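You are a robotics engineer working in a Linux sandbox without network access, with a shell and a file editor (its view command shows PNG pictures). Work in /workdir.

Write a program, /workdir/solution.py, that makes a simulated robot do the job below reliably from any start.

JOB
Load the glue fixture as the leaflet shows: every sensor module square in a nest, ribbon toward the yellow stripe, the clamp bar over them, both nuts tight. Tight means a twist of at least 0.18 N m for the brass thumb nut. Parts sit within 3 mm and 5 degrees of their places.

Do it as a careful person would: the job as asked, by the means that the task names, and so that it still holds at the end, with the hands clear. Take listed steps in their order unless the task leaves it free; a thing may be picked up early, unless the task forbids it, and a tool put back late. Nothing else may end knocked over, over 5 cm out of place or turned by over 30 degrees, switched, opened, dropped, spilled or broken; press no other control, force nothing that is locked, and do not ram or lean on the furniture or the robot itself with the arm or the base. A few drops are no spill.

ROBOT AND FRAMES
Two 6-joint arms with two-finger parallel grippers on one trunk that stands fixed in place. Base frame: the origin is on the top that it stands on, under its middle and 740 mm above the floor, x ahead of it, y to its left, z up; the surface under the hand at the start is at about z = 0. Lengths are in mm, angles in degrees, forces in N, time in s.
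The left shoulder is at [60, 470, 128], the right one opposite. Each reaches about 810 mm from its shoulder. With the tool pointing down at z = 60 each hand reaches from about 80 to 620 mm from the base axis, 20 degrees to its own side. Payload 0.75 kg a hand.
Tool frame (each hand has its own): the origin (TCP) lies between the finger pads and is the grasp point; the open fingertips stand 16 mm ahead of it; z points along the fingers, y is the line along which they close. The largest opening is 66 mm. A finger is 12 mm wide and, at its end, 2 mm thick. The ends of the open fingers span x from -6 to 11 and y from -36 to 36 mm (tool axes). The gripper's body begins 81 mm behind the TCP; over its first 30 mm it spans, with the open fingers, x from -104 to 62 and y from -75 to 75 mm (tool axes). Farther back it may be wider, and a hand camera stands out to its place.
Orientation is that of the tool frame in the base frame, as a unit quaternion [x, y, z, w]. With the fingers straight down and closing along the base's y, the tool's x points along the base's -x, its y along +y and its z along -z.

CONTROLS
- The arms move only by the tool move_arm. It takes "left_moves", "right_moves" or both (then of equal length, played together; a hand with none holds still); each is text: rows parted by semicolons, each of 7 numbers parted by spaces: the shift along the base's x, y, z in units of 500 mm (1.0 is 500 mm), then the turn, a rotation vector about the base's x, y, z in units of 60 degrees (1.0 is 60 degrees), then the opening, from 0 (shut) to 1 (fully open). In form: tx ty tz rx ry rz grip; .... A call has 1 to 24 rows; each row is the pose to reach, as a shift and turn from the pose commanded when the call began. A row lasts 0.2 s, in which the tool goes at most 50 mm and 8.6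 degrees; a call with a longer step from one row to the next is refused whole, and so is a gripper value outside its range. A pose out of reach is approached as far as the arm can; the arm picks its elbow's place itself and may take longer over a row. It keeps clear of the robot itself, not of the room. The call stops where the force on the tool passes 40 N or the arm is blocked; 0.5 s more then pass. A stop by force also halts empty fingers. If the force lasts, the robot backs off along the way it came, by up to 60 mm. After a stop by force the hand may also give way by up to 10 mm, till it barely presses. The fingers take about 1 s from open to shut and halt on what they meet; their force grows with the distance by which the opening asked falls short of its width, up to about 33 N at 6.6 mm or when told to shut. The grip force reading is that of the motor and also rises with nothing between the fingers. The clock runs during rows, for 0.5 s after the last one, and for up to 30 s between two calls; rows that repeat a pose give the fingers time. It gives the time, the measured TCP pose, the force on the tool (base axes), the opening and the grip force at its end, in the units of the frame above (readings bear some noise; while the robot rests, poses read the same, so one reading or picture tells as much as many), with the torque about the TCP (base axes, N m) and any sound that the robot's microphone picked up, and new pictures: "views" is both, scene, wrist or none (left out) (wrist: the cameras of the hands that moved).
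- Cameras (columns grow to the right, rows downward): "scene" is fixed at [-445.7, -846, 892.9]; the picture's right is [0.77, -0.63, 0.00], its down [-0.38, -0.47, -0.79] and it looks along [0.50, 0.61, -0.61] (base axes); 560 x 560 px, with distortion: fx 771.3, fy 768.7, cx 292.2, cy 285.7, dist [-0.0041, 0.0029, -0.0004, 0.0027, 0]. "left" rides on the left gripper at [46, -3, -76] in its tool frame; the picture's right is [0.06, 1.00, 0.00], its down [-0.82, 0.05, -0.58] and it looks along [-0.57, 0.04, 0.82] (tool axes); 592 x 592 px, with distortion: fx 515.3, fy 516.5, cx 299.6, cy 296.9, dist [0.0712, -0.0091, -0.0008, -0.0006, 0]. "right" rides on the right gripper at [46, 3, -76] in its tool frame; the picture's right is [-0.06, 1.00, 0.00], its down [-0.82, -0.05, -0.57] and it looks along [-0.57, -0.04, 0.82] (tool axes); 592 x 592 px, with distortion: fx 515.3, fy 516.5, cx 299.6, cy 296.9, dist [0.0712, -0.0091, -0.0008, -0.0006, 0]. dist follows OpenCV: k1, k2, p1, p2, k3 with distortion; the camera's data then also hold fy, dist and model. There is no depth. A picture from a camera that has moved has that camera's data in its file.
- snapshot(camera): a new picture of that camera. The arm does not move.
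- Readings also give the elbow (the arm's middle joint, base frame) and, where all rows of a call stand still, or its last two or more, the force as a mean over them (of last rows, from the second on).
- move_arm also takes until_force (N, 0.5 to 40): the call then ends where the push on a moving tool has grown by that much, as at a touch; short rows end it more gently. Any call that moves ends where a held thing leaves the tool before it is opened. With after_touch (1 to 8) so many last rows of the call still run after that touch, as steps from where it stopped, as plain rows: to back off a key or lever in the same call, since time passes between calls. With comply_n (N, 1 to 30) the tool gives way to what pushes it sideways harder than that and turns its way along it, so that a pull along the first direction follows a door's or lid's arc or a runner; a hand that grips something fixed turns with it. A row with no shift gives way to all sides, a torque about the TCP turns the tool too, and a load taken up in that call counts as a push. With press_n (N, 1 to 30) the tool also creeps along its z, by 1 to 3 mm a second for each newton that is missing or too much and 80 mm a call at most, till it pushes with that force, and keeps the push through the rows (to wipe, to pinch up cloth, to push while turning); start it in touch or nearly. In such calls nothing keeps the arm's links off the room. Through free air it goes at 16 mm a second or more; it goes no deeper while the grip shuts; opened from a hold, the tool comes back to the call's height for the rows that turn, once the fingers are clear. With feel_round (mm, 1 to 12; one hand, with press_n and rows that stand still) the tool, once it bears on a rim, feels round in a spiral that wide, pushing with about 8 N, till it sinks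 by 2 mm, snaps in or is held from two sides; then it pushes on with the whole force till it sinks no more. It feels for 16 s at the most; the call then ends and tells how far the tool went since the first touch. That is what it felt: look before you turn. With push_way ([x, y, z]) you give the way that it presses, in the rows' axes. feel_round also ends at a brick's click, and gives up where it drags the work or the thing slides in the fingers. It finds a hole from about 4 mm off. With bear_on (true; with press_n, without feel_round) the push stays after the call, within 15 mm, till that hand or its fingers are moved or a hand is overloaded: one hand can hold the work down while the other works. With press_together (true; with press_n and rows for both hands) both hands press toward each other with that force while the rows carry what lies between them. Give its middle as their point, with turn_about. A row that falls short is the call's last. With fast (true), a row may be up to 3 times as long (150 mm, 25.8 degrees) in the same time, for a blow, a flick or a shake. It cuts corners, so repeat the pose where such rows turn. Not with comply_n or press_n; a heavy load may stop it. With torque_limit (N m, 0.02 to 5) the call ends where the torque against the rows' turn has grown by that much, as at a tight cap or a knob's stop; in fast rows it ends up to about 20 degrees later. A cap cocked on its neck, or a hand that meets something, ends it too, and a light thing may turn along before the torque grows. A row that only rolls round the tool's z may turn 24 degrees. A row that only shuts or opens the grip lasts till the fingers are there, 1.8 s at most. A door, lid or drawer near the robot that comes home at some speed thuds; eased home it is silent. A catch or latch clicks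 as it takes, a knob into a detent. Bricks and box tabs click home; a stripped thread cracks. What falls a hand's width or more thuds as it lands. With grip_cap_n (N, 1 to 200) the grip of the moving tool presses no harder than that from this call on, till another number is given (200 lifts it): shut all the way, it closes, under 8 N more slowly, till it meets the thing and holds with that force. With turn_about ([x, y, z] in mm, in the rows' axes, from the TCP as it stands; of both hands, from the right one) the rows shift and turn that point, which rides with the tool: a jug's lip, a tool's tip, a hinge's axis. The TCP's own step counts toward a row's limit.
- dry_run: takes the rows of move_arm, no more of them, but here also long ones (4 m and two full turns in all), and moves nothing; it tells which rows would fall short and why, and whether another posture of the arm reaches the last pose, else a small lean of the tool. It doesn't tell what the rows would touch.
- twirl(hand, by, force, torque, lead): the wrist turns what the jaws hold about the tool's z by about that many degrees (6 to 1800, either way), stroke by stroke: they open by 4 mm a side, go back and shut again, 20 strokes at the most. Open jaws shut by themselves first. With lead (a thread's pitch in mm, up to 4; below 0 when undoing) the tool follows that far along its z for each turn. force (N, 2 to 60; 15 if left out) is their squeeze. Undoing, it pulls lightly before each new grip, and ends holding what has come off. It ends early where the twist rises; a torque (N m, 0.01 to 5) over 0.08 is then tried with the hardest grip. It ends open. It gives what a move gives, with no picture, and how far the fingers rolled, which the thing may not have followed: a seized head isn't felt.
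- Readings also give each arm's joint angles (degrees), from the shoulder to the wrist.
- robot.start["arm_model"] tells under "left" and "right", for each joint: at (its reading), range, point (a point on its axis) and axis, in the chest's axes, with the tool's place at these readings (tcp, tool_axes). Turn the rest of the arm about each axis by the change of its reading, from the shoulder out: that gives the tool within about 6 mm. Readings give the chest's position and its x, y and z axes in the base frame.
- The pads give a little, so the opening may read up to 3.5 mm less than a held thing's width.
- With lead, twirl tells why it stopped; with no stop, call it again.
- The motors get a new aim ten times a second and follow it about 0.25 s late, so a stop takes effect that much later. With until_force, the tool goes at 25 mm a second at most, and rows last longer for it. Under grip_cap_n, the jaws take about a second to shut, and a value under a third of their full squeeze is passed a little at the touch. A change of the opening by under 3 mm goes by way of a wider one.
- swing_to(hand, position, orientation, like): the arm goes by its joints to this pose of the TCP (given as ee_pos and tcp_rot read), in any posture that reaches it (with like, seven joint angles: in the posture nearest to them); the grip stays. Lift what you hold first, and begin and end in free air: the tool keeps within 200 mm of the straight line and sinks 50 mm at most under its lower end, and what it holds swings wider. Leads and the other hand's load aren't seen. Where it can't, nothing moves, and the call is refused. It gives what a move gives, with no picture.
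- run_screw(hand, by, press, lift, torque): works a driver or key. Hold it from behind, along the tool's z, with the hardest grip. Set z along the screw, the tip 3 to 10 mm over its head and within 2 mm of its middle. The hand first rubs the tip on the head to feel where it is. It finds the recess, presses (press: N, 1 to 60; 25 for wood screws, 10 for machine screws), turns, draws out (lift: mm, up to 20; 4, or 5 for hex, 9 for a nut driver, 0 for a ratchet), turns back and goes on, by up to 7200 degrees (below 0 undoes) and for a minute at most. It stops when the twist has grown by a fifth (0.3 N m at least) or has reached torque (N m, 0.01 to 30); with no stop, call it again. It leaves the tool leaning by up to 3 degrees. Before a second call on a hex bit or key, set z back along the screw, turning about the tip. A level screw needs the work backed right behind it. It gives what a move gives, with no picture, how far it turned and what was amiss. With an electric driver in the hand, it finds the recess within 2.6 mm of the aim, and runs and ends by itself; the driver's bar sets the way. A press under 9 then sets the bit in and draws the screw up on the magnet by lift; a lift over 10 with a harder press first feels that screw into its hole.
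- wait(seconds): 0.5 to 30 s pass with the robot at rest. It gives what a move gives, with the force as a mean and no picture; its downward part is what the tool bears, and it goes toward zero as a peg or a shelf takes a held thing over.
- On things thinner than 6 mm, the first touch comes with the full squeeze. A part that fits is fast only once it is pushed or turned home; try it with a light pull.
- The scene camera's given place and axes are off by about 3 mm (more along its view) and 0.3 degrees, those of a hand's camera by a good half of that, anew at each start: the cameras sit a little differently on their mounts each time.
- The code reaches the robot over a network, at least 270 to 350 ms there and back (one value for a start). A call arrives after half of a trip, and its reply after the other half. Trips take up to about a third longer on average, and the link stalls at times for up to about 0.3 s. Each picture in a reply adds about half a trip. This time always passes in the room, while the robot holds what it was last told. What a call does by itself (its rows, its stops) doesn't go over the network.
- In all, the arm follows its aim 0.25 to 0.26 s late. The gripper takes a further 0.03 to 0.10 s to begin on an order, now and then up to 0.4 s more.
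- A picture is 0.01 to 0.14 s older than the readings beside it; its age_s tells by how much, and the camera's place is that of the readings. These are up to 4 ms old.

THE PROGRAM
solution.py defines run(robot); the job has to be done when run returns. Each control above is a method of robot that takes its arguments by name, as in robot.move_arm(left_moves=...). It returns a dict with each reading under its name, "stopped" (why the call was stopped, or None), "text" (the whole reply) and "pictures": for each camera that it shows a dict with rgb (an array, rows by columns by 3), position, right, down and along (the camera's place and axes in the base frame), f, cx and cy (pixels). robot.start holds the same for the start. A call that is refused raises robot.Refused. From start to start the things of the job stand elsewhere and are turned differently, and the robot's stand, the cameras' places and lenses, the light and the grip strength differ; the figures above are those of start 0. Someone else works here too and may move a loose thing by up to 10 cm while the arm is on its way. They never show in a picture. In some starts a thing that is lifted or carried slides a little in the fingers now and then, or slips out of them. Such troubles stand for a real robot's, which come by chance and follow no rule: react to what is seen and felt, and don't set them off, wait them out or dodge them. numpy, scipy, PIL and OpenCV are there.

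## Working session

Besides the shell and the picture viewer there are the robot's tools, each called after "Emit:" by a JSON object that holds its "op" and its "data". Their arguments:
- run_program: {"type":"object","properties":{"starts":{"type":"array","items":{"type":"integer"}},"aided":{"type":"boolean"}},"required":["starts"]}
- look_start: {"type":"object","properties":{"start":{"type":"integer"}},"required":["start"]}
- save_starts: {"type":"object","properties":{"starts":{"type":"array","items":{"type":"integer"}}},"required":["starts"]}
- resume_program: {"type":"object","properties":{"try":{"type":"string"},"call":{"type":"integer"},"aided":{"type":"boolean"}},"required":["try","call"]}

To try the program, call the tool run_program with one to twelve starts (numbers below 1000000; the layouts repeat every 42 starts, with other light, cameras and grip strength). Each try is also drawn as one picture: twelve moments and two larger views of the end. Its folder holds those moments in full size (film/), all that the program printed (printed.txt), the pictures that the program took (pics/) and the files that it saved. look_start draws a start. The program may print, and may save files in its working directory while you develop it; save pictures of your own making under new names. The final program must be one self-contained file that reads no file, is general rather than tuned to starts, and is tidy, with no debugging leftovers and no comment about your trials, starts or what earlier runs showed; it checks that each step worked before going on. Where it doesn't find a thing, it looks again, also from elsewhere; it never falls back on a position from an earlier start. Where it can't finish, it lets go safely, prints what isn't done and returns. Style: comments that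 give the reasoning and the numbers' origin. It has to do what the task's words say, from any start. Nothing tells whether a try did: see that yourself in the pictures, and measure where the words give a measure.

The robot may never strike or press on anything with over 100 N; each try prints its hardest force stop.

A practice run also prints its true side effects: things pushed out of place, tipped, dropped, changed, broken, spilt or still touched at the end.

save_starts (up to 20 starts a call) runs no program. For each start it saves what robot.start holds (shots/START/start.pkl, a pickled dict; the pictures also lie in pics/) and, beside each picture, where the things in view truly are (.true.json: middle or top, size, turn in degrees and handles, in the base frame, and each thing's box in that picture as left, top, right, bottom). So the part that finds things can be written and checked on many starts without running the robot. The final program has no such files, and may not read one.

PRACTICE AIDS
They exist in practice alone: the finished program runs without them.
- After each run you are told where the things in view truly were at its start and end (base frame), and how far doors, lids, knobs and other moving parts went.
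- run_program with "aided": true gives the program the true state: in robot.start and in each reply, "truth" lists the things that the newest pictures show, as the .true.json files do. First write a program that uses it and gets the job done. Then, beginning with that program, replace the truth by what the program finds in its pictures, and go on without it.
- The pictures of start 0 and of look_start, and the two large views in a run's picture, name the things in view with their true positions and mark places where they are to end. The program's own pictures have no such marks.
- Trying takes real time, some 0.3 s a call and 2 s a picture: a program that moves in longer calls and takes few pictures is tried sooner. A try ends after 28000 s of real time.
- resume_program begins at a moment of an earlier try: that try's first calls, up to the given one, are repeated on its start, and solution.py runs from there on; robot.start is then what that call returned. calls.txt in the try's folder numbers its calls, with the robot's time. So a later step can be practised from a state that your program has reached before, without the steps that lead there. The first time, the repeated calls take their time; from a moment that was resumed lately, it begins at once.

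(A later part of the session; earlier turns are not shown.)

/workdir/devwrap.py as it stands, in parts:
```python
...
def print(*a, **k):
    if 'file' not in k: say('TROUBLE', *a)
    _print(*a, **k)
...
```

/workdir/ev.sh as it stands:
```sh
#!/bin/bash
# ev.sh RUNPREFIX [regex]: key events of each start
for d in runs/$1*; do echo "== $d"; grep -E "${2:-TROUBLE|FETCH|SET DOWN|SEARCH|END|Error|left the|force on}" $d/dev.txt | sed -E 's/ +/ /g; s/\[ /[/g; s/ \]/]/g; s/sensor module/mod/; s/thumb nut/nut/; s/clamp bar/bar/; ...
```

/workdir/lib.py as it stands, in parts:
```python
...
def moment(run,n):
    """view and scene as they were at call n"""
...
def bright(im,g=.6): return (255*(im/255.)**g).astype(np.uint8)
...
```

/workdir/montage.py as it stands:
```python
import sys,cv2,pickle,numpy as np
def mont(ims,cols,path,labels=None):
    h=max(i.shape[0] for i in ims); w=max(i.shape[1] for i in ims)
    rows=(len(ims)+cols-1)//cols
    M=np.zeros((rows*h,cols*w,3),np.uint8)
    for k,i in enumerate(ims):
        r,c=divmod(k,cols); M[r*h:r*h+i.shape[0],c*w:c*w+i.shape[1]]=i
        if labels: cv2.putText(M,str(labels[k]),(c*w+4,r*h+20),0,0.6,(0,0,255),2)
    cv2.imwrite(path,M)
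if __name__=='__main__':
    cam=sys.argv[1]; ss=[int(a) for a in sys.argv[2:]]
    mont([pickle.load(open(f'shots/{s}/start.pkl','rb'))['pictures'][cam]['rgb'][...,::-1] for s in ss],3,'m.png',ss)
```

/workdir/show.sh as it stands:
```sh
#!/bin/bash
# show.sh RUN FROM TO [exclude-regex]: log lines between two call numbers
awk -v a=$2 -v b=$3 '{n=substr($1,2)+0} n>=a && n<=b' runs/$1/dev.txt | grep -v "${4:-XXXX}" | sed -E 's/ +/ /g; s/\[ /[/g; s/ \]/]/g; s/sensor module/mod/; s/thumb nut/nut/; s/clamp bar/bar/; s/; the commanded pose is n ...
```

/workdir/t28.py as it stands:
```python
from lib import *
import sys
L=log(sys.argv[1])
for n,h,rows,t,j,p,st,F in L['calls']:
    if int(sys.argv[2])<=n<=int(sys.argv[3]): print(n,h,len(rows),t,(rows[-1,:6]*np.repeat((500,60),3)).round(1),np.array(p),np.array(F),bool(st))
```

```bash
cd /workdir; ./show.sh 036_start41 50 60 'slow|nudge|settled' | tail -40; echo; ./show.sh 036_start34 40 110 'slow|nudge|settled|fixture 0|pushed' | head -70
```

```text
[52 158s] DROP mod at [-1.1 -73.9 66.8]
[52 158s] TROUBLE Trying anew: dropped on purpose
[54 161s] opening 12 -> 12.2
[54 161s] SEARCH [array([259.1, -24.7, 67.])]
[56 165s] fixture 0.92/962 [-0.6 -1.2 0.1 -0.4 0.3 0.]
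[56 165s] mod 0.98/80 moved [-1. -0.2 1.1 0.1 0.3 2.5] at [100.8 53.5 1.1 -0. 0.4 53.1] true [101. 54. 0.5] yaw 53 tilt 0
[56 165s] mod 0.98/80 moved [-0.5 0. 0.5 0.1 0.2 0.1] at [100.5 53.1 1.6 -0. 0.6 53.2] true [101. 54. 0.5] yaw 53 tilt 0
[56 165s] mod 0.79/88 moved [-0.5 -1. 2.1 -1. 2.1 2.6] at [0.9 -54.3 18.1 -0.5 2.3 -26.7] true [1. -55. 19.5] yaw -28 tilt 0
[56 165s] mod 0.80/90 moved [-0.2 -0.2 0.5 -0.1 0.7 0.3] at [0.6 -54.5 18.6 -0.4 3. -26.4] true [1. -55. 19.5] yaw -28 tilt 0
[56 165s] mod 0.89/65 moved [-1.6 -1.1 1.4 -0.2 0.1 3.5] at [171.6 209.4 1.4 -0.2 0.1 29.2] true [173. 211. 0.5] yaw 29 tilt 0
[56 165s] mod 0.90/66 moved [-1.1 -0.6 0.8 -0.1 0.2 0.2] at [171. 208.4 2.2 -0.3 0.2 29.3] true [173. 211. 0.5] yaw 29 tilt 0
[56 165s] PICK right mod [261. -5.6 18.6 -0.4 3. -27.] lean 0 width 20.3
[58 172s] fixture 0.84/717 [0.8 0.6 0.5 0.1 -0.6 -0.1]
[58 172s] mod 0.73/193 moved [0.5 -0.4 1.7 0.4 -0. -1.3] at [1.2 -55.2 20.3 0.4 -0.1 -27.7] true [1. -55. 19.5] yaw -28 tilt 0
[58 172s] mod 0.73/194 moved [0. -0. 0. -0. -0. 0.] at [1.2 -55.2 20.3 0.4 -0.1 -27.7] true [1. -55. 19.5] yaw -28 tilt 0
[60 175s] fixture 0.87/690 [0.2 -0.2 0. 0. -0.4 -0.1]
[60 175s] mod 0.85/245 moved [-0.3 -0.1 -0.2 0.3 0.4 -0.1] at [1.1 -55.2 20.1 0.4 0.3 -27.8] true [1. -55. 19.5] yaw -28 tilt 0
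[60 175s] mod 0.85/244 moved [0. 0. -0. 0. -0. 0.] at [1.1 -55.2 20.1 0.4 0.3 -27.8] true [1. -55. 19.5] yaw -28 tilt 0

[40 137s] fixture 0.90/816 [-0.1 -0.2 -0.1 0.1 0. 0.1]
[40 137s] mod 0.92/234 moved [0.2 -0.2 -0.1 0.2 0.1 0.1] at [2.2 -25.7 20.3 0.2 -0.1 -80.9] true [2. -26. 19.5] yaw -81 tilt 0
[40 137s] mod 0.92/234 moved [-0. 0. -0. 0. 0. 0.] at [2.2 -25.7 20.3 0.3 -0.1 -80.9] true [2. -26. 19.5] yaw -81 tilt 0
[41 139s] slow [-0.3 0.9 0.6 -0. -0. 0.]
[42 142s] slow [-0.1 -0.5 -0.9 -0.2 -0. 0.1]
[43 144s] slow [0.3 0.3 0.7 0.1 -0. -0.]
[43 144s] nudge from [0.2 -0.2 0.4 -0.1 -0.1 0.1]
[45 147s] settled [0.3 -0.5 0.4 -0.2 -0.1 0.3]
[46 148s] opening 0 -> 21.1
[48 151s] mod 0.87/258 moved [0. 0.2 -0.3 0.2 -0.3 -0.1] at [3.9 -25.5 29.3 0.2 -0.6 -81.1] true [3. -26. 29.5] yaw -81 tilt 0
[48 151s] fixture 0.89/626 [0.4 0. -0.2 0.1 -0.1 -0.]
[48 151s] INSERT [0. -75. 16. 0. 0. 0.] q [63.2 22.7 93.1 -0.1 63.8 143.9]
[51 158s] DROP mod at [-0.4 -72. 66.8]
[51 158s] TROUBLE Trying anew: dropped on purpose
[53 160s] opening 12 -> 11.9
[53 160s] SEARCH [array([256. , -120. , 66.9])]
[55 166s] fixture 0.96/1078 [-0.1 -1.6 0.5 -0.5 0.1 0.]
[55 166s] mod 0.75/92 moved [-0.1 -0.5 2.7 -1. 0.2 5.] at [2.1 -56.8 18.7 -0.9 0.6 -35.5] true [2. -57. 19.5] yaw -36 tilt 0
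[55 166s] mod 0.75/92 moved [0. -0.1 1.2 0.1 0.1 -0.] at [2.1 -56.9 19.9 -0.7 0.6 -35.5] true [2. -57. 19.5] yaw -36 tilt 0
[55 166s] mod 0.96/87 moved [-0.4 0.5 0.4 0.5 0.5 -2.9] at [148.9 162.1 0.4 -0.2 0.8 116.6] true [149. 163. 0.5] yaw 117 tilt 0
[55 166s] mod 0.95/86 moved [-0.1 0.1 -0. 0.3 0.4 -0.3] at [148.9 162. 0.4 -0.4 1.4 116.4] true [149. 163. 0.5] yaw 117 tilt 0
[55 166s] PICK right mod [258.9 -104.4 19.9 -0.7 0.6 -35.] lean 0 width 20.3
[57 172s] fixture 0.82/718 [0.8 0.6 0.3 0.1 -0.5 -0.1]
[57 172s] mod 0.84/201 moved [0.1 -0.2 0.5 0.2 0.1 -0.4] at [2.3 -57.1 20.3 0.2 0. -35.9] true [2. -57. 19.5] yaw -36 tilt 0
[57 172s] mod 0.84/201 moved [0. 0. 0. -0. 0. 0.] at [2.3 -57.1 20.3 0.2 0. -35.9] true [2. -57. 19.5] yaw -36 tilt 0
[59 175s] fixture 0.87/620 [0.3 0.2 0.1 0. -0.4 0.]
[59 175s] mod 0.85/245 moved [-0.1 -0.2 -0.2 -0.1 0.1 -0.] at [2.3 -57.1 20.2 -0.1 0.1 -35.9] true [2. -57. 19.5] yaw -36 tilt 0
[59 175s] mod 0.84/243 moved [0. -0. 0. 0. -0. 0.] at [2.3 -57.1 20.2 -0.1 0.1 -35.9] true [2. -57. 19.5] yaw -36 tilt 0
[60 177s] slow [1.6 1. 0. -0.4 -0.2 -0.2]
[61 179s] slow [1.1 0.5 1.4 0.3 0. 0.1]
[62 181s] slow [-0.1 -0.1 -1.1 -0.1 0.1 0.]
[63 182s] slow [0.1 -0.1 0.2 -0. 0. -0.]
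[63 182s] nudge from [1.1 0.3 -0.1 0.2 0.2 0.1]
[65 186s] settled [0.3 0.3 0.4 0.2 0.1 0.1]
[66 187s] opening 0 -> 21.0
[68 190s] mod 0.76/267 moved [0.3 0.1 -0.1 0.1 0.5 -0.2] at [3.5 -54.6 31.3 0.7 0.4 -36.1] true [3. -54. 30.5] yaw -36 tilt 1
[68 190s] fixture 0.88/522 [0.6 -0.3 0.1 0. -0.1 -0.2]
[68 190s] INSERT [0. -75. 16. 0. 0. 0.] q [62.1 18.6 99.2 -0.1 61.7 -82.5]
[71 195s] DROP mod at [2.4 -75.4 66.2]
[71 195s] TROUBLE Trying anew: dropped on purpose
[73 198s] opening 12 -> 12.0
[73 198s] SEARCH [array([258.7, -123.2, 66.6])]
[75 203s] fixture 0.95/1062 [-4. -0.7 -0.1 -0.3 1. 0.3]
[75 203s] mod 0.73/93 moved [-0.1 -0.5 0.9 -1.1 0.7 1.5] at [3.6 -63.2 19.9 -0.9 1. -28.9] true [4. -63. 19.5] yaw -29 tilt 0
[75 203s] mod 0.73/93 moved [-0. -0. 0.3 0. 0.1 0.] at [3.6 -63.2 20.2 -0.8 1.1 -28.9] true [4. -63. 19.5] yaw -29 tilt 0
[75 203s] mod 0.95/86 moved [-0.5 1. 0.1 0.6 0.4 -3.] at [148.7 161.8 0.1 -0.1 0.9 116.6] true [149. 163. 0.5] yaw 117 tilt 0
[75 203s] mod 0.95/86 moved [-0.1 0. -0.1 0.5 0.4 -0.2] at [148.7 161.8 0.1 -0.2 1.6 116.3] true [149. 163. 0.5] yaw 117 tilt 0
[75 203s] PICK right mod [259.9 -110.6 20.2 -0.9 1.1 -28.5] lean -12 width 20.3
[77 209s] fixture 0.83/656 [2.5 0.6 0.9 0.2 -0.4 -0.2]
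[77 209s] mod 0.75/195 moved [0.1 0. -0.1 0.8 0.2 -0.4] at [4. -63.2 20.1 0.8 -0. -29.3] true [4. -63. 19.5] yaw -29 tilt 0
[77 209s] mod 0.75/195 moved [-0. 0. 0. 0. 0. -0.] at [4. -63.2 20.1 0.8 -0. -29.3] true [4. -63. 19.5] yaw -29 tilt 0
[79 212s] fixture 0.79/547 [0.1 -0.1 -0.1 -0. -0. -0.1]
[79 212s] mod 0.75/230 moved [0. -0. 0.1 0.6 0.3 -0.1] at [4. -63.3 20.2 0.6 0.1 -29.4] true [4. -63. 19.5] yaw -29 tilt 0
[79 212s] mod 0.75/230 moved [0. 0. 0. 0. 0. -0.] at [4. -63.3 20.2 0.6 0.1 -29.4] true [4. -63. 19.5] yaw -29 tilt 0
[80 214s] slow [1. 0.9 0.7 0.2 0. -0.4]
[81 217s] slow [0.3 -1.2 -2. -0.5 -0.1 0.1]
[82 218s] slow [-0.3 -0.3 -0.5 -0. 0. -0.2]
[82 218s] nudge from [-0. -1.5 -0.8 -0.5 -0.1 -0.1]
[86 225s] settled [-0.1 -0.1 -0.7 -0.2 -0.1 -0.3]
[87 227s] opening 0 -> 21.0
[89 230s] mod 0.65/215 moved [0.6 0.1 0.3 0.1 0.1 0.1] at [3.7 -64. 31.6 0.3 0.5 -29.2] true [3. -64. 30.5] yaw -29 tilt 0
[89 230s] fixture 0.74/403 [0.3 0.2 0. 0. -0. -0.1]
[89 230s] fixture 0.74/403 [-4.7 0.3 0. 0. -0. -0.1]
[89 230s] INSERT [0. -75. 16. 0. 0. 0.] q [54.9 18. 100.8 14.1 63.2 -103.2]
[92 235s] mod 0.66/229 moved [-0.3 0. -0.6 0.1 0.2 0.] at [0.3 -72.6 59.2 0.5 0.1 0.3] true [0. -73. 59.5] yaw 0 tilt 1
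[92 235s] fixture 0.83/451 [-0.8 0.1 -0.2 0. 0.1 0.1]
[92 235s] off_slot [2.6 43.5] rel [0.9 2.4 43.4 0.5 -0. 0.2] tips [-0.3 -0.1 7.9]
[94 238s] mod 0.62/205 moved [0.1 -0.1 0.2 -0.2 -0.1 0.1] at [-0.4 -75.7 33.1 -0.4 0.1 0.2] true [-1. -76. 32.5] yaw 0 tilt 1
[94 238s] fixture 0.73/379 [0.4 0.3 0.2 0.2 0.1 -0.1]
[94 238s] fixture 0.72/376 [-4.6 0.3 0.2 0.2 0.1 -0.1]
```

```bash
cd /workdir; F='slow|nudge|settled|fixture 0|pushed|opening'; ./show.sh 036_start41 68 74 "$F" | tail -32 | head -14; echo; W=130 N=40 ./ev.sh 036_start34 'TROUBLE|PICK|FETCH|SET|INSERT|DROP|SEATED|REVIEW'
```

```text
[73 200s] FETCH mod [308.7 -13.7 -0.5 -0. 1.2 -24.3]
[73 200s] TROUBLE Trying anew: no hand can get at the mod
[73 200s] FETCH mod [308.7 -13.7 -0.5 -0. 1.2 -24.3]
[73 200s] TROUBLE Trying anew: no hand can get at the mod
[73 200s] FETCH mod [308.7 -13.7 -0.5 -0. 1.2 -24.3]
[73 200s] TROUBLE Trying anew: no hand can get at the mod
[73 200s] FETCH mod [308.7 -13.7 -0.5 -0. 1.2 -24.3]
[73 200s] TROUBLE Trying anew: no hand can get at the mod
[73 200s] FETCH mod [308.7 -13.7 -0.5 -0. 1.2 -24.3]
[73 200s] TROUBLE Trying anew: no hand can get at the mod
[73 200s] FETCH mod [308.7 -13.7 -0.5 -0. 1.2 -24.3]
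[73 200s] TROUBLE Trying anew: no hand can get at the mod
[73 200s] FETCH mod [308.7 -13.7 -0.5 -0. 1.2 -24.3]
[73 200s] TROUBLE Trying anew: no hand can get at the mod

== runs/036_start34
[35 98s] PICK right mod [260.2 -72.7 18.3 0.6 -3.1 -81.2] lean 0 width 20.3
[48 151s] INSERT [0. -75. 16. 0. 0. 0.] q [63.2 22.7 93.1 -0.1 63.8 143.9]
[51 158s] DROP mod at [-0.4 -72. 66.8]
[51 158s] TROUBLE dropped on purpose
[55 166s] PICK right mod [258.9 -104.4 19.9 -0.7 0.6 -35.] lean 0 width 20.3
[68 190s] INSERT [0. -75. 16. 0. 0. 0.] q [62.1 18.6 99.2 -0.1 61.7 -82.5]
[71 195s] DROP mod at [2.4 -75.4 66.2]
[71 195s] TROUBLE dropped on purpose
[75 203s] PICK right mod [259.9 -110.6 20.2 -0.9 1.1 -28.5] lean -12 width 20.3
[89 230s] INSERT [0. -75. 16. 0. 0. 0.] q [54.9 18. 100.8 14.1 63.2 -103.2]
[110 264s] SEATED True mod
[111 266s] PICK left mod [403.8 115.7 0.4 -0.4 1.4 116.9] lean -12 width 32.5
[126 297s] INSERT [0. -25. 16. 0. 0. 0.] q [50.7 32. 82. -13.2 64.4 83.6]
[168 373s] SEATED True mod
[169 375s] PICK left mod [85. 200.8 0.7 -0.2 0.2 -11.4] lean 0 width 20.3
[171 381s] TROUBLE the mod is not where it was
[173 389s] PICK left mod [115.9 108.9 -2.4 1.2 0.7 -10.5] lean 0 width 20.3
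[185 412s] INSERT [0. 25. 16. 0. 0. 0.] q [81.6 12.5 113.4 0.6 54.4 -109.1]
[204 446s] SEATED True mod
[208 448s] PICK left mod [223.6 335.2 -0.8 0.5 -0.4 -115.3] lean -12 width 32.5
[221 475s] INSERT [0. 75. 16. 0. 0. 0.] q [44. -21. 152.9 -5.5 37.3 21.2]
[239 507s] SEATED True mod
[240 509s] REVIEW
[244 521s] SEATED True mod
[244 521s] SEATED True mod
[244 521s] SEATED True mod
[244 521s] SEATED True mod
[254 521s] PICK right bar [184.9 -302.3 3.1 -0.4 -1.8 20.9] lean 0 width 45.8
[269 550s] TROUBLE the right arm was stopped (stopped in row 1 (right hand): the force on the tool passed its limit at 40 N (the r
[271 553s] REVIEW
[273 557s] SEATED True mod
[273 557s] SEATED True mod
[273 557s] SEATED True mod
[273 557s] SEATED True mod
[283 557s] PICK right bar [180. -299.4 0.3 0. 0. 20.5] lean 0 width 45.8
[300 591s] INSERT [0. 0. 28. 0. 0. 0.] q [54.3 -14.5 147.5 0.2 47.2 123.1]
[303 598s] DROP bar at [1.5 -11.3 120.4]
[303 598s] TROUBLE dropped on purpose
[329 670s] REVIEW
[331 698s] SEATED True mod
```

```bash
cd /workdir; W=130 N=60 ./ev.sh 036_start29 'TROUBLE|PICK|FETCH|SET|DROP|REVIEW';  W=130 N=70 ./ev.sh 036_start37 'TROUBLE|PICK|FETCH|SET|DROP|REVIEW'
```

```text
== runs/036_start29
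[35 98s] PICK left mod [258.1 30.4 18.5 -0.2 -3.4 -83.2] lean 0 width 20.3
[51 160s] DROP mod at [-0. -74.5 67.]
[51 160s] TROUBLE dropped on purpose
[56 172s] PICK left mod [262.2 -1.4 15.8 -10.4 0. 0.6] lean 0 width 20.3
[73 207s] DROP mod at [-0.8 -76.2 68.4]
[73 207s] TROUBLE dropped on purpose
[78 220s] PICK left mod [332.8 115.3 -1.2 1.2 1.8 167.5] lean 0 width 20.3
[130 333s] PICK left mod [91.6 167.5 -0.7 -0.5 -0.9 -46.] lean 0 width 20.3
[150 369s] TROUBLE the left hand has met something
[151 370s] SET DOWN [170. 80. 0. 0. 0. 90.]
[164 396s] PICK left mod [170.5 77. 1.4 0. 0. 89.9] lean 0 width 32.5
[183 434s] TROUBLE the left hand has met something
[184 435s] SET DOWN [170. 80. 0. -0. -0. -90.]
[197 460s] PICK left mod [169.9 78.2 0.5 -0. -0. -90.3] lean 0 width 20.3
[219 502s] TROUBLE the left hand has met something
[220 503s] SET DOWN [370. 80. 0. 0. 0. 179.9]
[234 532s] PICK left mod [370.2 79. 0.5 -0. -0. -179.7] lean -12 width 20.3
[255 576s] TROUBLE the left hand has met something
[256 577s] SET DOWN [370. 80. 0. -0. -0. -180.]
[270 605s] PICK left mod [370.8 79.3 0.2 0. 0. 179.6] lean 12 width 20.3
[292 653s] TROUBLE the left hand has met something
[293 654s] SET DOWN [370. 80. 0. -0. -0. -180.]
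[307 683s] PICK left mod [370.7 78.3 0.1 0. 0. 179.5] lean 0 width 32.5
[328 726s] TROUBLE the left hand has met something
[329 728s] SET DOWN [170. 80. 0. 0. 0. 90.]
[342 757s] PICK left mod [171.7 78.8 0.5 0. 0. 91.1] lean 12 width 20.3
[361 794s] TROUBLE the left hand has met something
[362 795s] SET DOWN [170. 80. 0. 0. 0. 90.]
[375 820s] PICK left mod [168.4 79.3 1.3 0. 0. 89.8] lean 12 width 32.5
[394 860s] TROUBLE the left hand has met something
[395 862s] SET DOWN [170. 80. 0. 0. 0. 90.]
[409 892s] PICK left mod [170.1 78.5 0.9 0. 0. 89.5] lean -12 width 32.5
[428 931s] TROUBLE the left hand has met something
[429 932s] SET DOWN [170. 80. 0. 0. 0. 90.1]
[442 957s] PICK left mod [170.6 79. -0. 0. 0. 90.1] lean 12 width 32.5
[461 993s] TROUBLE the left hand has met something
[462 994s] SET DOWN [170. 80. 0. 0. 0. -89.9]
[475 1018s] PICK left mod [170.1 78.6 0.1 0. 0. -89.9] lean -12 width 20.3
[494 1055s] TROUBLE the left hand has met something
[495 1056s] SET DOWN [370. 80. 0. 0. 0. 0.1]
[508 1079s] PICK left mod [371.1 78.2 0.9 0. 0. -0.] lean 0 width 20.3
[527 1116s] TROUBLE the left hand has met something
[528 1117s] SET DOWN [170. 80. 0. 0. 0. 90.1]
[541 1141s] PICK left mod [169.5 79.9 1. 0. 0. 89.1] lean -24 width 20.3
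[545 1148s] TROUBLE the mod is not where it was
[548 1157s] FETCH mod [260.8 63.6 33.2 56.6 75.7 66.5]
[550 1172s] TROUBLE the mod is not where it was
[552 1181s] FETCH mod [260.2 65. 36.1 55.4 76.8 64.2]
[562 1212s] SET DOWN [368.4 80. 3.7 15.7 15.7 89.1]
[576 1239s] PICK left mod [371.3 78.2 -1.7 0. 0. 87.] lean 0 width 32.5
[608 1295s] PICK left mod [169.1 79.4 0.5 1. 0.8 89.] lean 24 width 20.3
[644 1362s] PICK left mod [408.3 383.1 2.9 -0.3 -0.4 -41.3] lean 0 width 20.3
[678 1422s] REVIEW
[680 1426s] PICK right bar [242.8 -316.5 2.3 -1.6 0.1 141.3] lean 12 width 45.8
[696 1460s] DROP bar at [-0.6 1.8 118.]
[696 1460s] TROUBLE dropped on purpose
[702 1475s] FETCH bar [336.5 5.9 9.3 4.2 -3.2 14.2]
[717 1509s] TROUBLE the fingers did not shut on the bar as they should
[723 1523s] FETCH bar [328.9 2.1 9.8 4.5 0.1 9.7]
[736 1548s] SET DOWN [370. 40. 0. 0. 0. 0.1]
== runs/036_start37
[35 96s] PICK right mod [260.3 -77.5 18.6 -0. -1.6 -82.4] lean 0 width 20.3
[51 156s] DROP mod at [0.8 -74. 67.1]
[51 156s] TROUBLE dropped on purpose
[55 164s] PICK right mod [257.3 -111. 18.7 -14.6 1.5 -10.] lean 0 width 32.5
[69 190s] DROP mod at [0.5 -74.4 66.]
[69 190s] TROUBLE dropped on purpose
[73 195s] FETCH mod [258.1 -134.7 26.8 119.6 -13. 4.6]
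[75 210s] TROUBLE the mod is not where it was
[77 219s] FETCH mod [258.4 -134.5 27.3 120.1 -12.3 3.7]
[90 256s] SET DOWN [250.2 -226.5 10.9 90. -0.8 -0.8]
[104 280s] PICK right mod [152. 45.1 -2.9 0.1 -0.8 -127.8] lean 0 width 32.5
[138 340s] FETCH mod [252. -224.3 10.6 87.8 -0.9 -1.]
[140 344s] TROUBLE the mod is not where it was
[142 353s] PICK left mod [386.9 230.4 2. -0. 0.3 60.5] lean 0 width 20.3
[197 423s] PICK left mod [73.8 298.7 -0.8 0.1 -0.1 37.9] lean 0 width 20.3
[200 434s] TROUBLE there is no room to grip the mod that way
[219 434s] PICK left mod [72.5 303.1 1.7 0. 0. 38.2] lean 0 width 32.5
[300 592s] FETCH mod [209.8 -291.6 28. 90.4 -1.4 -7.5]
[317 631s] TROUBLE the mod is not where it was
[319 640s] FETCH mod [204.2 -295.2 9.5 82.6 -4.5 -3.4]
[345 660s] TROUBLE there is no room to grip the mod that way
[345 660s] FETCH mod [203.4 -294.8 11.8 89.1 -3.2 -4.1]
[381 691s] SET DOWN [210. -281.6 3.7 0.2 31.1 176.4]
[394 718s] TROUBLE the mod is not where it was
[397 728s] PICK right mod [212.3 -280.1 -0.9 2.6 1.1 175.2] lean 0 width 20.3
[431 791s] REVIEW
[433 797s] PICK right bar [365.5 -267.1 -1.2 0.6 0.4 176.8] lean 0 width 45.8
[450 833s] DROP bar at [-4.1 -10.9 119.]
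[450 833s] TROUBLE dropped on purpose
[454 838s] FETCH bar [325.9 -117.8 7.5 10.9 1.7 155.]
[456 850s] TROUBLE the bar is not where it was
[479 917s] FETCH bar [235.3 -72.1 86.4 -23.6 3.3 -178.3]
[482 947s] TROUBLE the bar is not where it was
[485 959s] FETCH bar [325.7 -117.9 7.5 10.8 1.7 154.9]
[489 974s] TROUBLE the bar is not where it was
[513 1045s] FETCH bar [249.3 -22.4 19.4 31.4 -1.6 176.8]
[516 1075s] TROUBLE the bar is not where it was
[541 1150s] FETCH bar [258.7 -65. 72.2 -6.8 -23.6 0.5]
[543 1171s] TROUBLE the bar is not where it was
[545 1178s] FETCH bar [325.5 -117.9 7.3 10.6 1.5 155.]
[556 1210s] SET DOWN [370. -120. 0. 0. 0. 179.]
[569 1237s] REVIEW
[571 1241s] PICK right bar [371.9 -118.9 0.7 0. 0. 179.] lean 0 width 45.8
[635 1363s] TROUBLE the bar does not sit in the fingers as it should
[636 1365s] SET DOWN [370. -80. 0. 0. 0. 179.]
[650 1397s] REVIEW
[652 1401s] PICK right bar [370.5 -78.2 1.6 0. 0. 179.3] lean 12 width 45.8
[655 1409s] TROUBLE the bar is not where it was
[658 1420s] FETCH bar [288.8 -83.1 48.1 -4.4 -36.5 0.5]
[660 1430s] TROUBLE the bar lies otherwise than it seemed
[660 1430s] FETCH bar [286.4 -129.6 32.6 -0.2 56.7 -2.1]
[660 1430s] TROUBLE no hand can get at the bar
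[660 1430s] FETCH bar [286.4 -129.6 32.6 -0.2 56.7 -2.1]
[660 1430s] TROUBLE no hand can get at the bar
[660 1430s] FETCH bar [286.4 -129.6 32.6 -0.2 56.7 -2.1]
[660 1430s] TROUBLE no hand can get at the bar
[660 1430s] FETCH bar [286.4 -129.6 32.6 -0.2 56.7 -2.1]
[660 1430s] TROUBLE no hand can get at the bar
[661 1437s] TROUBLE Not in place: bar
```

```bash
cd /workdir; ./show.sh 036_start34 254 271 'fixture 0' | tail -24; python t28.py 036_start34 258 271
```

```text
[254 521s] PICK right bar [184.9 -302.3 3.1 -0.4 -1.8 20.9] lean 0 width 45.8
[256 529s] bar 0.85/493 moved [-3.4 4.4 -2.4 0.9 1. -0.5] at [-76.1 -252.2 0.6 0.3 -0.7 20.1] true [-77. -253. 0.] yaw 20 tilt 0
[256 529s] bar 0.84/491 moved [-0. 0. -0. 0. 0.1 0.] at [-76.1 -252.2 0.6 0.3 -0.6 20.1] true [-77. -253. 0.] yaw 20 tilt 0
[259 533s] bar 0.87/630 moved [-0.1 0.1 -0.3 0.2 -0.4 0.] at [-76.3 -252.2 0.3 0.2 -0.3 20.1] true [-77. -253. 0.] yaw 20 tilt 0
[259 533s] bar 0.87/631 moved [0. -0. -0. 0. -0. 0.] at [-76.3 -252.2 0.3 0.2 -0.4 20.1] true [-77. -253. 0.] yaw 20 tilt 0
[260 535s] slow [-0.9 -0.4 1.1 0.1 0.2 0.2]
[261 536s] slow [0.8 -0.1 0.4 -0.1 -0.1 0.1]
[262 538s] slow [0.7 1. -0.9 0. -0. 0.]
[263 539s] slow [0.2 -0.2 0.9 -0.1 0. -0.]
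[263 539s] nudge from [1.7 0.7 0.6 -0.2 -0.1 0.]
[268 548s] settled [1.5 0.4 0.5 0. 0.4 -0.4]
[269 550s] move_arm stopped: stopped in row 1 (right hand): the force on the tool passed its limit at 40 N (the readings are from after the stop)
[269 550s] TROUBLE Trying anew: the right arm was stopped (stopped in row 1 (right hand): the force on the tool passed its limit at 40 N (the readings
[270 551s] opening 68 -> 65.6
[271 553s] REVIEW
258 right 5 531.7 [ -3.    2.6 -49.9   0.    2.4  -0.5] [ 182.  -298.    35.8] [-0.5  1.   3.7] False
259 right 1 532.7 [ 0.  0.  0.  0. -0. -0.] [ 181.7 -298.4   34.7] [0.3 0.8 2.6] False
260 right 4 534.7 [-0.9 -0.3 -8.1  0.1  0.2  0.2] [ 182.  -297.8   26.6] [0.2 0.8 2.9] False
261 right 4 536.4 [-0.9 -0.4 -5.8  0.1  0.2  0.2] [ 180.3 -298.1   20.5] [0.5 0.3 3.1] False
262 right 4 538.0 [-0.  -0.  -3.3 -0.   0.   0. ] [ 179.6 -299.1   18.1] [0.3 1.3 2.4] False
263 right 2 539.2 [-0.  -0.  -0.9 -0.   0.   0. ] [ 179.4 -298.9   16.3] [0.5 0.7 6.2] False
264 right 3 540.8 [ 1.2  2.4  2.5  0.4 -0.4  0.1] [ 179.3 -298.8   16.4] [-0.5 -0.2  2.2] False
265 right 6 542.8 [ 2.1  0.7  0.1  0.2 -0.6 -0.2] [ 179.7 -298.5   16.4] [-2.5 -3.4  6.8] False
266 right 4 544.5 [ 1.3  0.3  0.   0.1 -0.4  0.1] [ 179.6 -298.6   16.3] [-2.8 -3.4 12.2] False
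267 right 5 546.3 [ 1.3  0.4  0.   0.1 -0.4 -0.3] [ 179.6 -298.6   16.3] [-8.3 -6.  13.8] False
268 right 5 548.1 [ 1.3  0.4  0.   0.1 -0.4 -0.4] [ 179.6 -298.5   16.4] [-7.4 -5.7 18.8] False
269 right 1 549.7 [ 0.  0.  0. -0. -0.  0.] [ 176.3 -299.2   16.1] [ 0.2 -1.2 -0.2] True
270 right 1 550.9 [ 0.  0.  0. -0. -0.  0.] [ 176.3 -299.2   16.2] [-0.4 -2.2  0.3] False
271 right 6 553.0 [ 2.9  3.8 70.7  1.  -0.8 -0.2] [ 180.  -297.7   83.3] [ 0.3  0.9 -4.4] False
```

```bash
cd /workdir; F='slow|nudge|settled|fixture 0|pushed|opening'; ./show.sh 036_start41 70 73 "$F" | head -12;  ./show.sh 036_start29 73 78 "$F" | head -20;  ./show.sh 036_start37 625 660 "fixture 0|slow|nudge|FETCH|no hand" | tail -50 | cut -c1-140
```

```text
[71 194s] opening 12 -> 12.0
[71 194s] SEARCH [array([259.6, -26.3, 67.9])]
[73 200s] fixture 0.93/974 [-3.2 -0.3 -0.2 -0.3 0.8 0.3]
[73 200s] mod 0.96/79 moved [-1.4 0.5 1.6 0.5 0.5 2.6] at [100.2 52.9 1.6 0.2 0.7 53.4] true [101. 54. 0.5] yaw 53 tilt 0
[73 200s] mod 0.96/79 moved [-0.8 0.1 0.8 0.3 0.4 0.1] at [99.7 52.3 2.4 0.3 1.2 53.5] true [101. 54. 0.5] yaw 53 tilt 0
[73 200s] mod 0.75/41 moved [0.9 1.5 -0.2 -0. 0.7 -5.8] at [49.3 -61.9 -0.2 0.1 0.7 -25.] true [44. -67. 13.5] yaw -17 tilt 10
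[73 200s] mod 0.64/43 moved [-0.2 -0.2 -0.3 -0.2 0.5 1.4] at [49.1 -62.1 -0.5 -0. 1.2 -23.6] true [44. -67. 13.5] yaw -17 tilt 10
[73 200s] mod 0.90/66 moved [-1.7 -0.8 1. -0.1 0.1 3.4] at [171.4 209.1 1. -0.2 0.1 29.1] true [173. 211. 0.5] yaw 29 tilt 0
[73 200s] mod 0.90/66 moved [-0.9 -0.5 0.7 -0.1 0.2 0.2] at [170.8 208.2 1.7 -0.3 0.2 29.3] true [173. 211. 0.5] yaw 29 tilt 0
[73 200s] FETCH mod [308.7 -13.7 -0.5 -0. 1.2 -24.3]
[73 200s] TROUBLE Trying anew: no hand can get at the mod
[73 200s] FETCH mod [308.7 -13.7 -0.5 -0. 1.2 -24.3]
[73 207s] DROP mod at [-0.8 -76.2 68.4]
[73 207s] TROUBLE Trying anew: dropped on purpose
[75 210s] opening 12 -> 11.9
[75 210s] SEARCH [array([255.9, -26.9, 68.5])]
[78 220s] fixture 0.90/945 [0.1 0.5 0.4 -0. 0.1 0.]
[78 220s] mod 0.90/90 moved [0.5 0.3 -0.4 0.9 -0.5 2.6] at [75.6 65.3 -0.4 0.9 1.1 167.4] true [75. 65. 0.5] yaw 167 tilt 0
[78 220s] mod 0.89/88 moved [0. -0.1 -0.2 0.6 -0.3 0.3] at [75.6 65.4 -0.6 1.4 1.9 167.7] true [75. 65. 0.5] yaw 167 tilt 0
[78 220s] PICK left mod [332.8 115.3 -1.2 1.2 1.8 167.5] lean 0 width 20.3
[642 1381s] bar 0.42/312 moved [0.1 -2. -0.7 -20. 0.4 -0.3] at [113.6 -26.5 14.3 -0.3 -0.4 179.9] true [113. -26. 13.] yaw 0 tilt 179
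[643 1384s] slow [0.5 1. 2.5 0.6 0. 0.1]
[644 1386s] pushed [-0.1 -1.2 -2.1 -0.2 -0.1 -0.1]
[645 1387s] pushed [-0.5 -1.4 -4.7 -0.3 -0. -0.1]
[647 1390s] opening 57 -> 57.4
[649 1393s] fixture 1.00/37 [-3.8 -2.4 1.1 1.1 -0.1 -0.9]
[649 1393s] bar 0.51/382 moved [0. -0.3 -0.1 0.3 -0.1 0.2] at [114.7 -23.8 1.6 -0.2 -0.4 -179.7] true [114. -23. 0.] yaw 0 tilt 180
[649 1393s] bar 0.51/382 moved [0. 0. 0. 0. -0. -0.] at [114.7 -23.8 1.6 -0.2 -0.4 -179.7] true [114. -23. 0.] yaw 0 tilt 180
[649 1393s] bar 0.51/382 moved [0. -0.3 -0.1 0.3 -0.1 0.2] at [114.7 -23.8 1.6 -0.2 -0.4 -179.7] true [114. -23. 0.] yaw 0 tilt 180
[649 1393s] bar 0.50/380 moved [0. 100. 0. 0. -0. 0.] at [114.7 -23.8 1.6 -0.2 -0.4 -179.7] true [114. -23. 0.] yaw 0 tilt 180
[649 1393s] bar 0.50/380 moved [0. 0. 0. 0. 0. -0.] at [114.7 -23.8 1.6 -0.2 -0.4 -179.7] true [114. -23. 0.] yaw 0 tilt 180
[649 1393s] bar 0.51/382 moved [-0. -0. -0. -0. 0. 0.] at [114.7 -23.8 1.6 -0.2 -0.4 -179.7] true [114. -23. 0.] yaw 0 tilt 180
[650 1397s] REVIEW
[652 1401s] fixture 0.95/1004 [-0.3 -1.2 0.7 -0.2 0.1 -0.]
[652 1401s] mod 0.86/96 moved [-0.4 0.5 0.4 -0.9 0.2 -0.] at [-0.4 75.5 16.4 -0.9 0.2 -0.] true [-1. 75. 16.5] yaw 0 tilt 0
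[652 1401s] SEATED True mod
[652 1401s] mod 0.76/97 moved [-0.2 0.4 -1.1 0. 0.8 0.] at [-0.2 25.4 14.9 0. 0.8 0.] true [-1. 25. 16.5] yaw 0 tilt 0
[652 1401s] SEATED True mod
[652 1401s] mod 0.79/119 moved [-0.1 0.2 -1.1 0.4 1.5 0.3] at [-0.1 -24.8 14.9 0.4 1.5 0.3] true [0. -25. 16.5] yaw 0 tilt 0
[652 1401s] SEATED True mod
[652 1401s] mod 0.78/128 moved [-0.4 0.6 0.6 1.6 1.7 -0.9] at [-0.4 -74.4 16.6 1.6 1.7 -0.9] true [0. -75. 16.5] yaw -1 tilt 0
[652 1401s] SEATED True mod
[652 1401s] PICK right bar [370.5 -78.2 1.6 0. 0. 179.3] lean 12 width 45.8
[655 1409s] fixture 0.98/127 [-0.7 -1.2 -1.8 -0.1 0.6 -0.1]
[655 1409s] bar 0.49/272 moved [-0.3 -1.3 0.4 -0.7 -0.2 0.1] at [115. -22.5 2. -0.4 1.1 -179.6] true [114. -23. 0.] yaw 0 tilt 180
[655 1409s] bar 0.49/272 moved [0. -0. 0. -0. -0. -0.] at [115. -22.5 2. -0.4 1.2 -179.6] true [114. -23. 0.] yaw 0 tilt 180
[655 1409s] bar 0.50/274 moved [-0.3 -1.3 0.4 -0.8 -0.2 0.1] at [115. -22.5 2. -0.3 1.2 -179.6] true [114. -23. 0.] yaw 0 tilt 180
[655 1409s] bar 0.49/272 moved [0. 100. -0.1 0. -0.1 0.] at [115. -22.5 2. -0.4 1.2 -179.6] true [114. -23. 0.] yaw 0 tilt 180
[655 1409s] bar 0.49/272 moved [-0. -0. 0. -0. 0. -0.] at [115. -22.5 2. -0.4 1.2 -179.6] true [114. -23. 0.] yaw 0 tilt 180
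[655 1409s] bar 0.49/272 moved [0. 0. -0. 0. -0. 0.] at [115. -22.5 2. -0.4 1.2 -179.6] true [114. -23. 0.] yaw 0 tilt 180
[655 1409s] TROUBLE Trying anew: the bar is not where it was
[655 1409s] SEARCH [array([370.5, -78.2, 1.6])]
[658 1420s] fixture 0.94/473 [0.1 0.4 1. -0. -0.2 0.1]
[658 1420s] FETCH bar [288.8 -83.1 48.1 -4.4 -36.5 0.5]
[660 1430s] fixture 0.83/447 [0.8 -2. -2.3 -0.1 0. -0.2]
[660 1430s] bar 0.29/178 moved [-2.5 -5.1 -2.3 1.6 19. -2.2] at [32.4 -35.5 45.1 -2. -17.5 -0.8] true [114. -23. 0.] yaw 0 tilt 180
[660 1430s] bar 0.29/182 moved [-0.1 -0.7 0.2 0.1 0.3 0.] at [32.2 -36.2 45.3 -1.8 -17.2 -0.8] true [114. -23. 0.] yaw 0 tilt 180
[660 1430s] bar 0.54/220 moved [-1.4 6.8 11.5 3. 56.6 -0.3] at [28.8 -23.2 36.5 1.4 56.6 2.7] true [114. -23. 0.] yaw 0 tilt 180
[660 1430s] bar 0.72/214 moved [0.7 48.7 0. -0. 0. -1.4] at [30.7 -74.4 33.7 0.7 56.7 1.4] true [114. -23. 0.] yaw 0 tilt 180
[660 1430s] bar 0.71/208 moved [0.6 -1. 0. -0. -0. -1.4] at [31. -75.4 33.2 0. 56.7 0.1] true [114. -23. 0.] yaw 0 tilt 180
[660 1430s] bar 0.71/200 moved [0.7 -1.3 0. -0. 0. -1.4] at [31.4 -76.7 32.6 -0.7 56.7 -1.2] true [114. -23. 0.] yaw 0 tilt 180
[660 1430s] TROUBLE Trying anew: the bar lies otherwise than it seemed
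[660 1430s] FETCH bar [286.4 -129.6 32.6 -0.2 56.7 -2.1]
[660 1430s] TROUBLE Trying anew: no hand can get at the bar
[660 1430s] FETCH bar [286.4 -129.6 32.6 -0.2 56.7 -2.1]
[660 1430s] TROUBLE Trying anew: no hand can get at the bar
[660 1430s] FETCH bar [286.4 -129.6 32.6 -0.2 56.7 -2.1]
[660 1430s] TROUBLE Trying anew: no hand can get at the bar
[660 1430s] FETCH bar [286.4 -129.6 32.6 -0.2 56.7 -2.1]
[660 1430s] TROUBLE Trying anew: no hand can get at the bar
```

```bash
cd /workdir; cat > t40.py <<'E'
from lib import *
ims=[]
for run,n in (('036_start29',78),('036_start41',73),('036_start37',652),('036_start37',454),('036_start34',308),('036_start35',75)):
    V,S=moment(run,n); im=bright(V.rgb[...,::-1],.8).copy()
    cv2.putText(im,'%s %d'%(run,V.n),(5,18),0,.6,(0,0,255),2); ims.append(im)
    print(run,V.n,[(t['name'][:6],t['centre'],t['tilt']) for t in V.truth if t['tilt']>5])
cv2.imwrite('m.png',cv2.resize(np.vstack([np.hstack(ims[:3]),np.hstack(ims[3:])]),None,fx=.85,fy=.85,interpolation=cv2.INTER_AREA))
E
python t40.py; W=130 N=24 ./ev.sh 036_start35 'TROUBLE|PICK|FETCH|SET|DROP|REVIEW';  ./show.sh 036_start34 303 329 'fixture 0|slow' | head; W=130 N=24 ./ev.sh 036_start38 'TROUBLE|PICK|FETCH|SET|DROP|REVIEW'
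```

```text
036_start29 78 [('sensor', [265.0, 46.0, 26.0], 136)]
036_start41 73 [('sensor', [304.0, -17.0, 27.0], 10)]
036_start37 652 [('clamp ', [374.0, -73.0, 4.0], 180)]
036_start37 454 [('clamp ', [330.0, -115.0, 13.0], 173)]
036_start34 308 [('clamp ', [200.0, -192.0, 12.0], 21)]
036_start35 74 [('sensor', [256.0, -156.0, 11.0], 90)]
== runs/036_start35
[34 97s] PICK right mod [256. 20.8 18.6 0.7 -3.3 -81.5] lean 0 width 20.3
[49 156s] DROP mod at [1.8 -67.2 66.8]
[49 156s] TROUBLE dropped on purpose
[53 163s] PICK right mod [253.8 -5.9 18.5 -0.4 1.3 -38.9] lean 0 width 20.3
[67 191s] DROP mod at [-1.3 -75.2 66.9]
[67 191s] TROUBLE dropped on purpose
[71 200s] PICK left mod [373.8 32.6 -0.8 1.8 2.2 152.6] lean 0 width 20.3
[129 284s] PICK left mod [137.3 262.6 -1.3 -0.4 0.1 40.9] lean 0 width 20.3
[199 374s] PICK left mod [80.9 301.6 -0.1 -1.1 2.2 148.3] lean 0 width 20.3
[272 530s] FETCH mod [244.3 -174.1 26.9 -5.1 -124.2 -127.]
[274 567s] TROUBLE the mod is not where it was
[277 579s] FETCH mod [165.1 -153.5 18. -5.4 -126.5 -124.5]
[280 594s] TROUBLE the mod is not where it was
[283 607s] FETCH mod [164.2 -152.2 16.4 -0.5 122.2 129.3]
[287 626s] TROUBLE the mod is not where it was
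[291 639s] FETCH mod [164.5 -152.1 16.9 -0.9 122.2 128.5]
[301 667s] SET DOWN [169.2 -121.4 3.7 7.2 25.9 147.1]
[313 691s] TROUBLE the mod is not where it was
[314 697s] PICK right mod [171.5 -117.2 0. -0.2 0.8 146.2] lean 12 width 20.3
[346 757s] REVIEW
[349 767s] PICK right bar [360.9 -299.7 1.9 -1.2 -0.3 -0.7] lean -12 width 45.8
[366 801s] DROP bar at [21.6 -22.9 120.3]
[366 801s] TROUBLE dropped on purpose
[371 813s] REVIEW
[303 598s] DROP bar at [1.5 -11.3 120.4]
[303 598s] TROUBLE Trying anew: dropped on purpose
[305 600s] opening 12 -> 11.9
[305 600s] SEARCH [array([256.4, -58. , 120.4])]
[308 608s] fixture 0.97/972 [-0.1 -0.5 0.1 -0.3 0. 0.]
[329 670s] bar 0.72/315 moved [4.6 -0.3 5.3 1.7 -16.9 -0.4] at [-58.9 -137.6 5.3 4.3 -16.5 17.2] true [-60. -142. 8.] yaw 18 tilt 21
[329 670s] bar 0.84/369 moved [2.1 -0.4 3.2 -1. -4.6 0.5] at [-57.7 -137.7 8.9 3.9 -21.2 17.5] true [-60. -142. 8.] yaw 18 tilt 21
[329 670s] bar 0.66/221 moved [0.4 1.3 -2.8 0.9 -7. -0.4] at [-61.5 -128.9 -9.2 6.2 -13.4 16.6] true [-60. -142. 8.] yaw 18 tilt 21
[329 670s] bar 0.70/168 moved [0.5 -5.8 16. -2.4 -24.6 0.3] at [-61. -139.7 16. 1.4 -24.8 17.7] true [-60. -142. 8.] yaw 18 tilt 21
[329 670s] bar 0.69/157 moved [-2.3 100.8 -6.6 2.7 0.7 -0.9] at [-60.5 -139. 9. 4.1 -23.7 17.4] true [-60. -142. 8.] yaw 18 tilt 21
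== runs/036_start38
[35 98s] PICK left mod [266.5 26.2 19. 2.7 -1.2 -80.9] lean 0 width 20.3
[53 164s] DROP mod at [-1. -23.4 66.6]
[53 164s] TROUBLE dropped on purpose
[57 172s] PICK left mod [264.1 25.1 18.5 0.8 0.2 -35.9] lean 0 width 20.3
[72 203s] DROP mod at [-0.8 -24.4 66.6]
[72 203s] TROUBLE dropped on purpose
[76 212s] PICK right mod [261.6 25.9 19.8 0.3 2.1 -11.3] lean 0 width 20.3
[115 291s] PICK right mod [357.8 -34.8 -0.1 -1.1 0.1 -166.7] lean 0 width 20.3
[153 362s] PICK left mod [179. 204.7 -1.6 0.9 -1.3 -37.4] lean 0 width 20.3
[192 434s] PICK left mod [346.5 220.6 1.6 -0.8 -0.3 -70.] lean 0 width 20.3
[241 520s] REVIEW
[243 524s] PICK right bar [330.8 -339.3 -3.3 0.4 -1.6 -177.8] lean -12 width 45.8
[264 570s] DROP bar at [-22.6 -119.7 118.8]
[264 570s] TROUBLE dropped on purpose
[268 576s] REVIEW
[271 593s] PICK right bar [283.2 -123.6 3. 9.1 13.5 -57.7] lean -24 width 45.8
[282 616s] TROUBLE the right hand has met something
[283 618s] REVIEW
[286 628s] PICK right bar [282.8 -123.8 6.3 9.1 15.3 -58.1] lean -12 width 45.8
```

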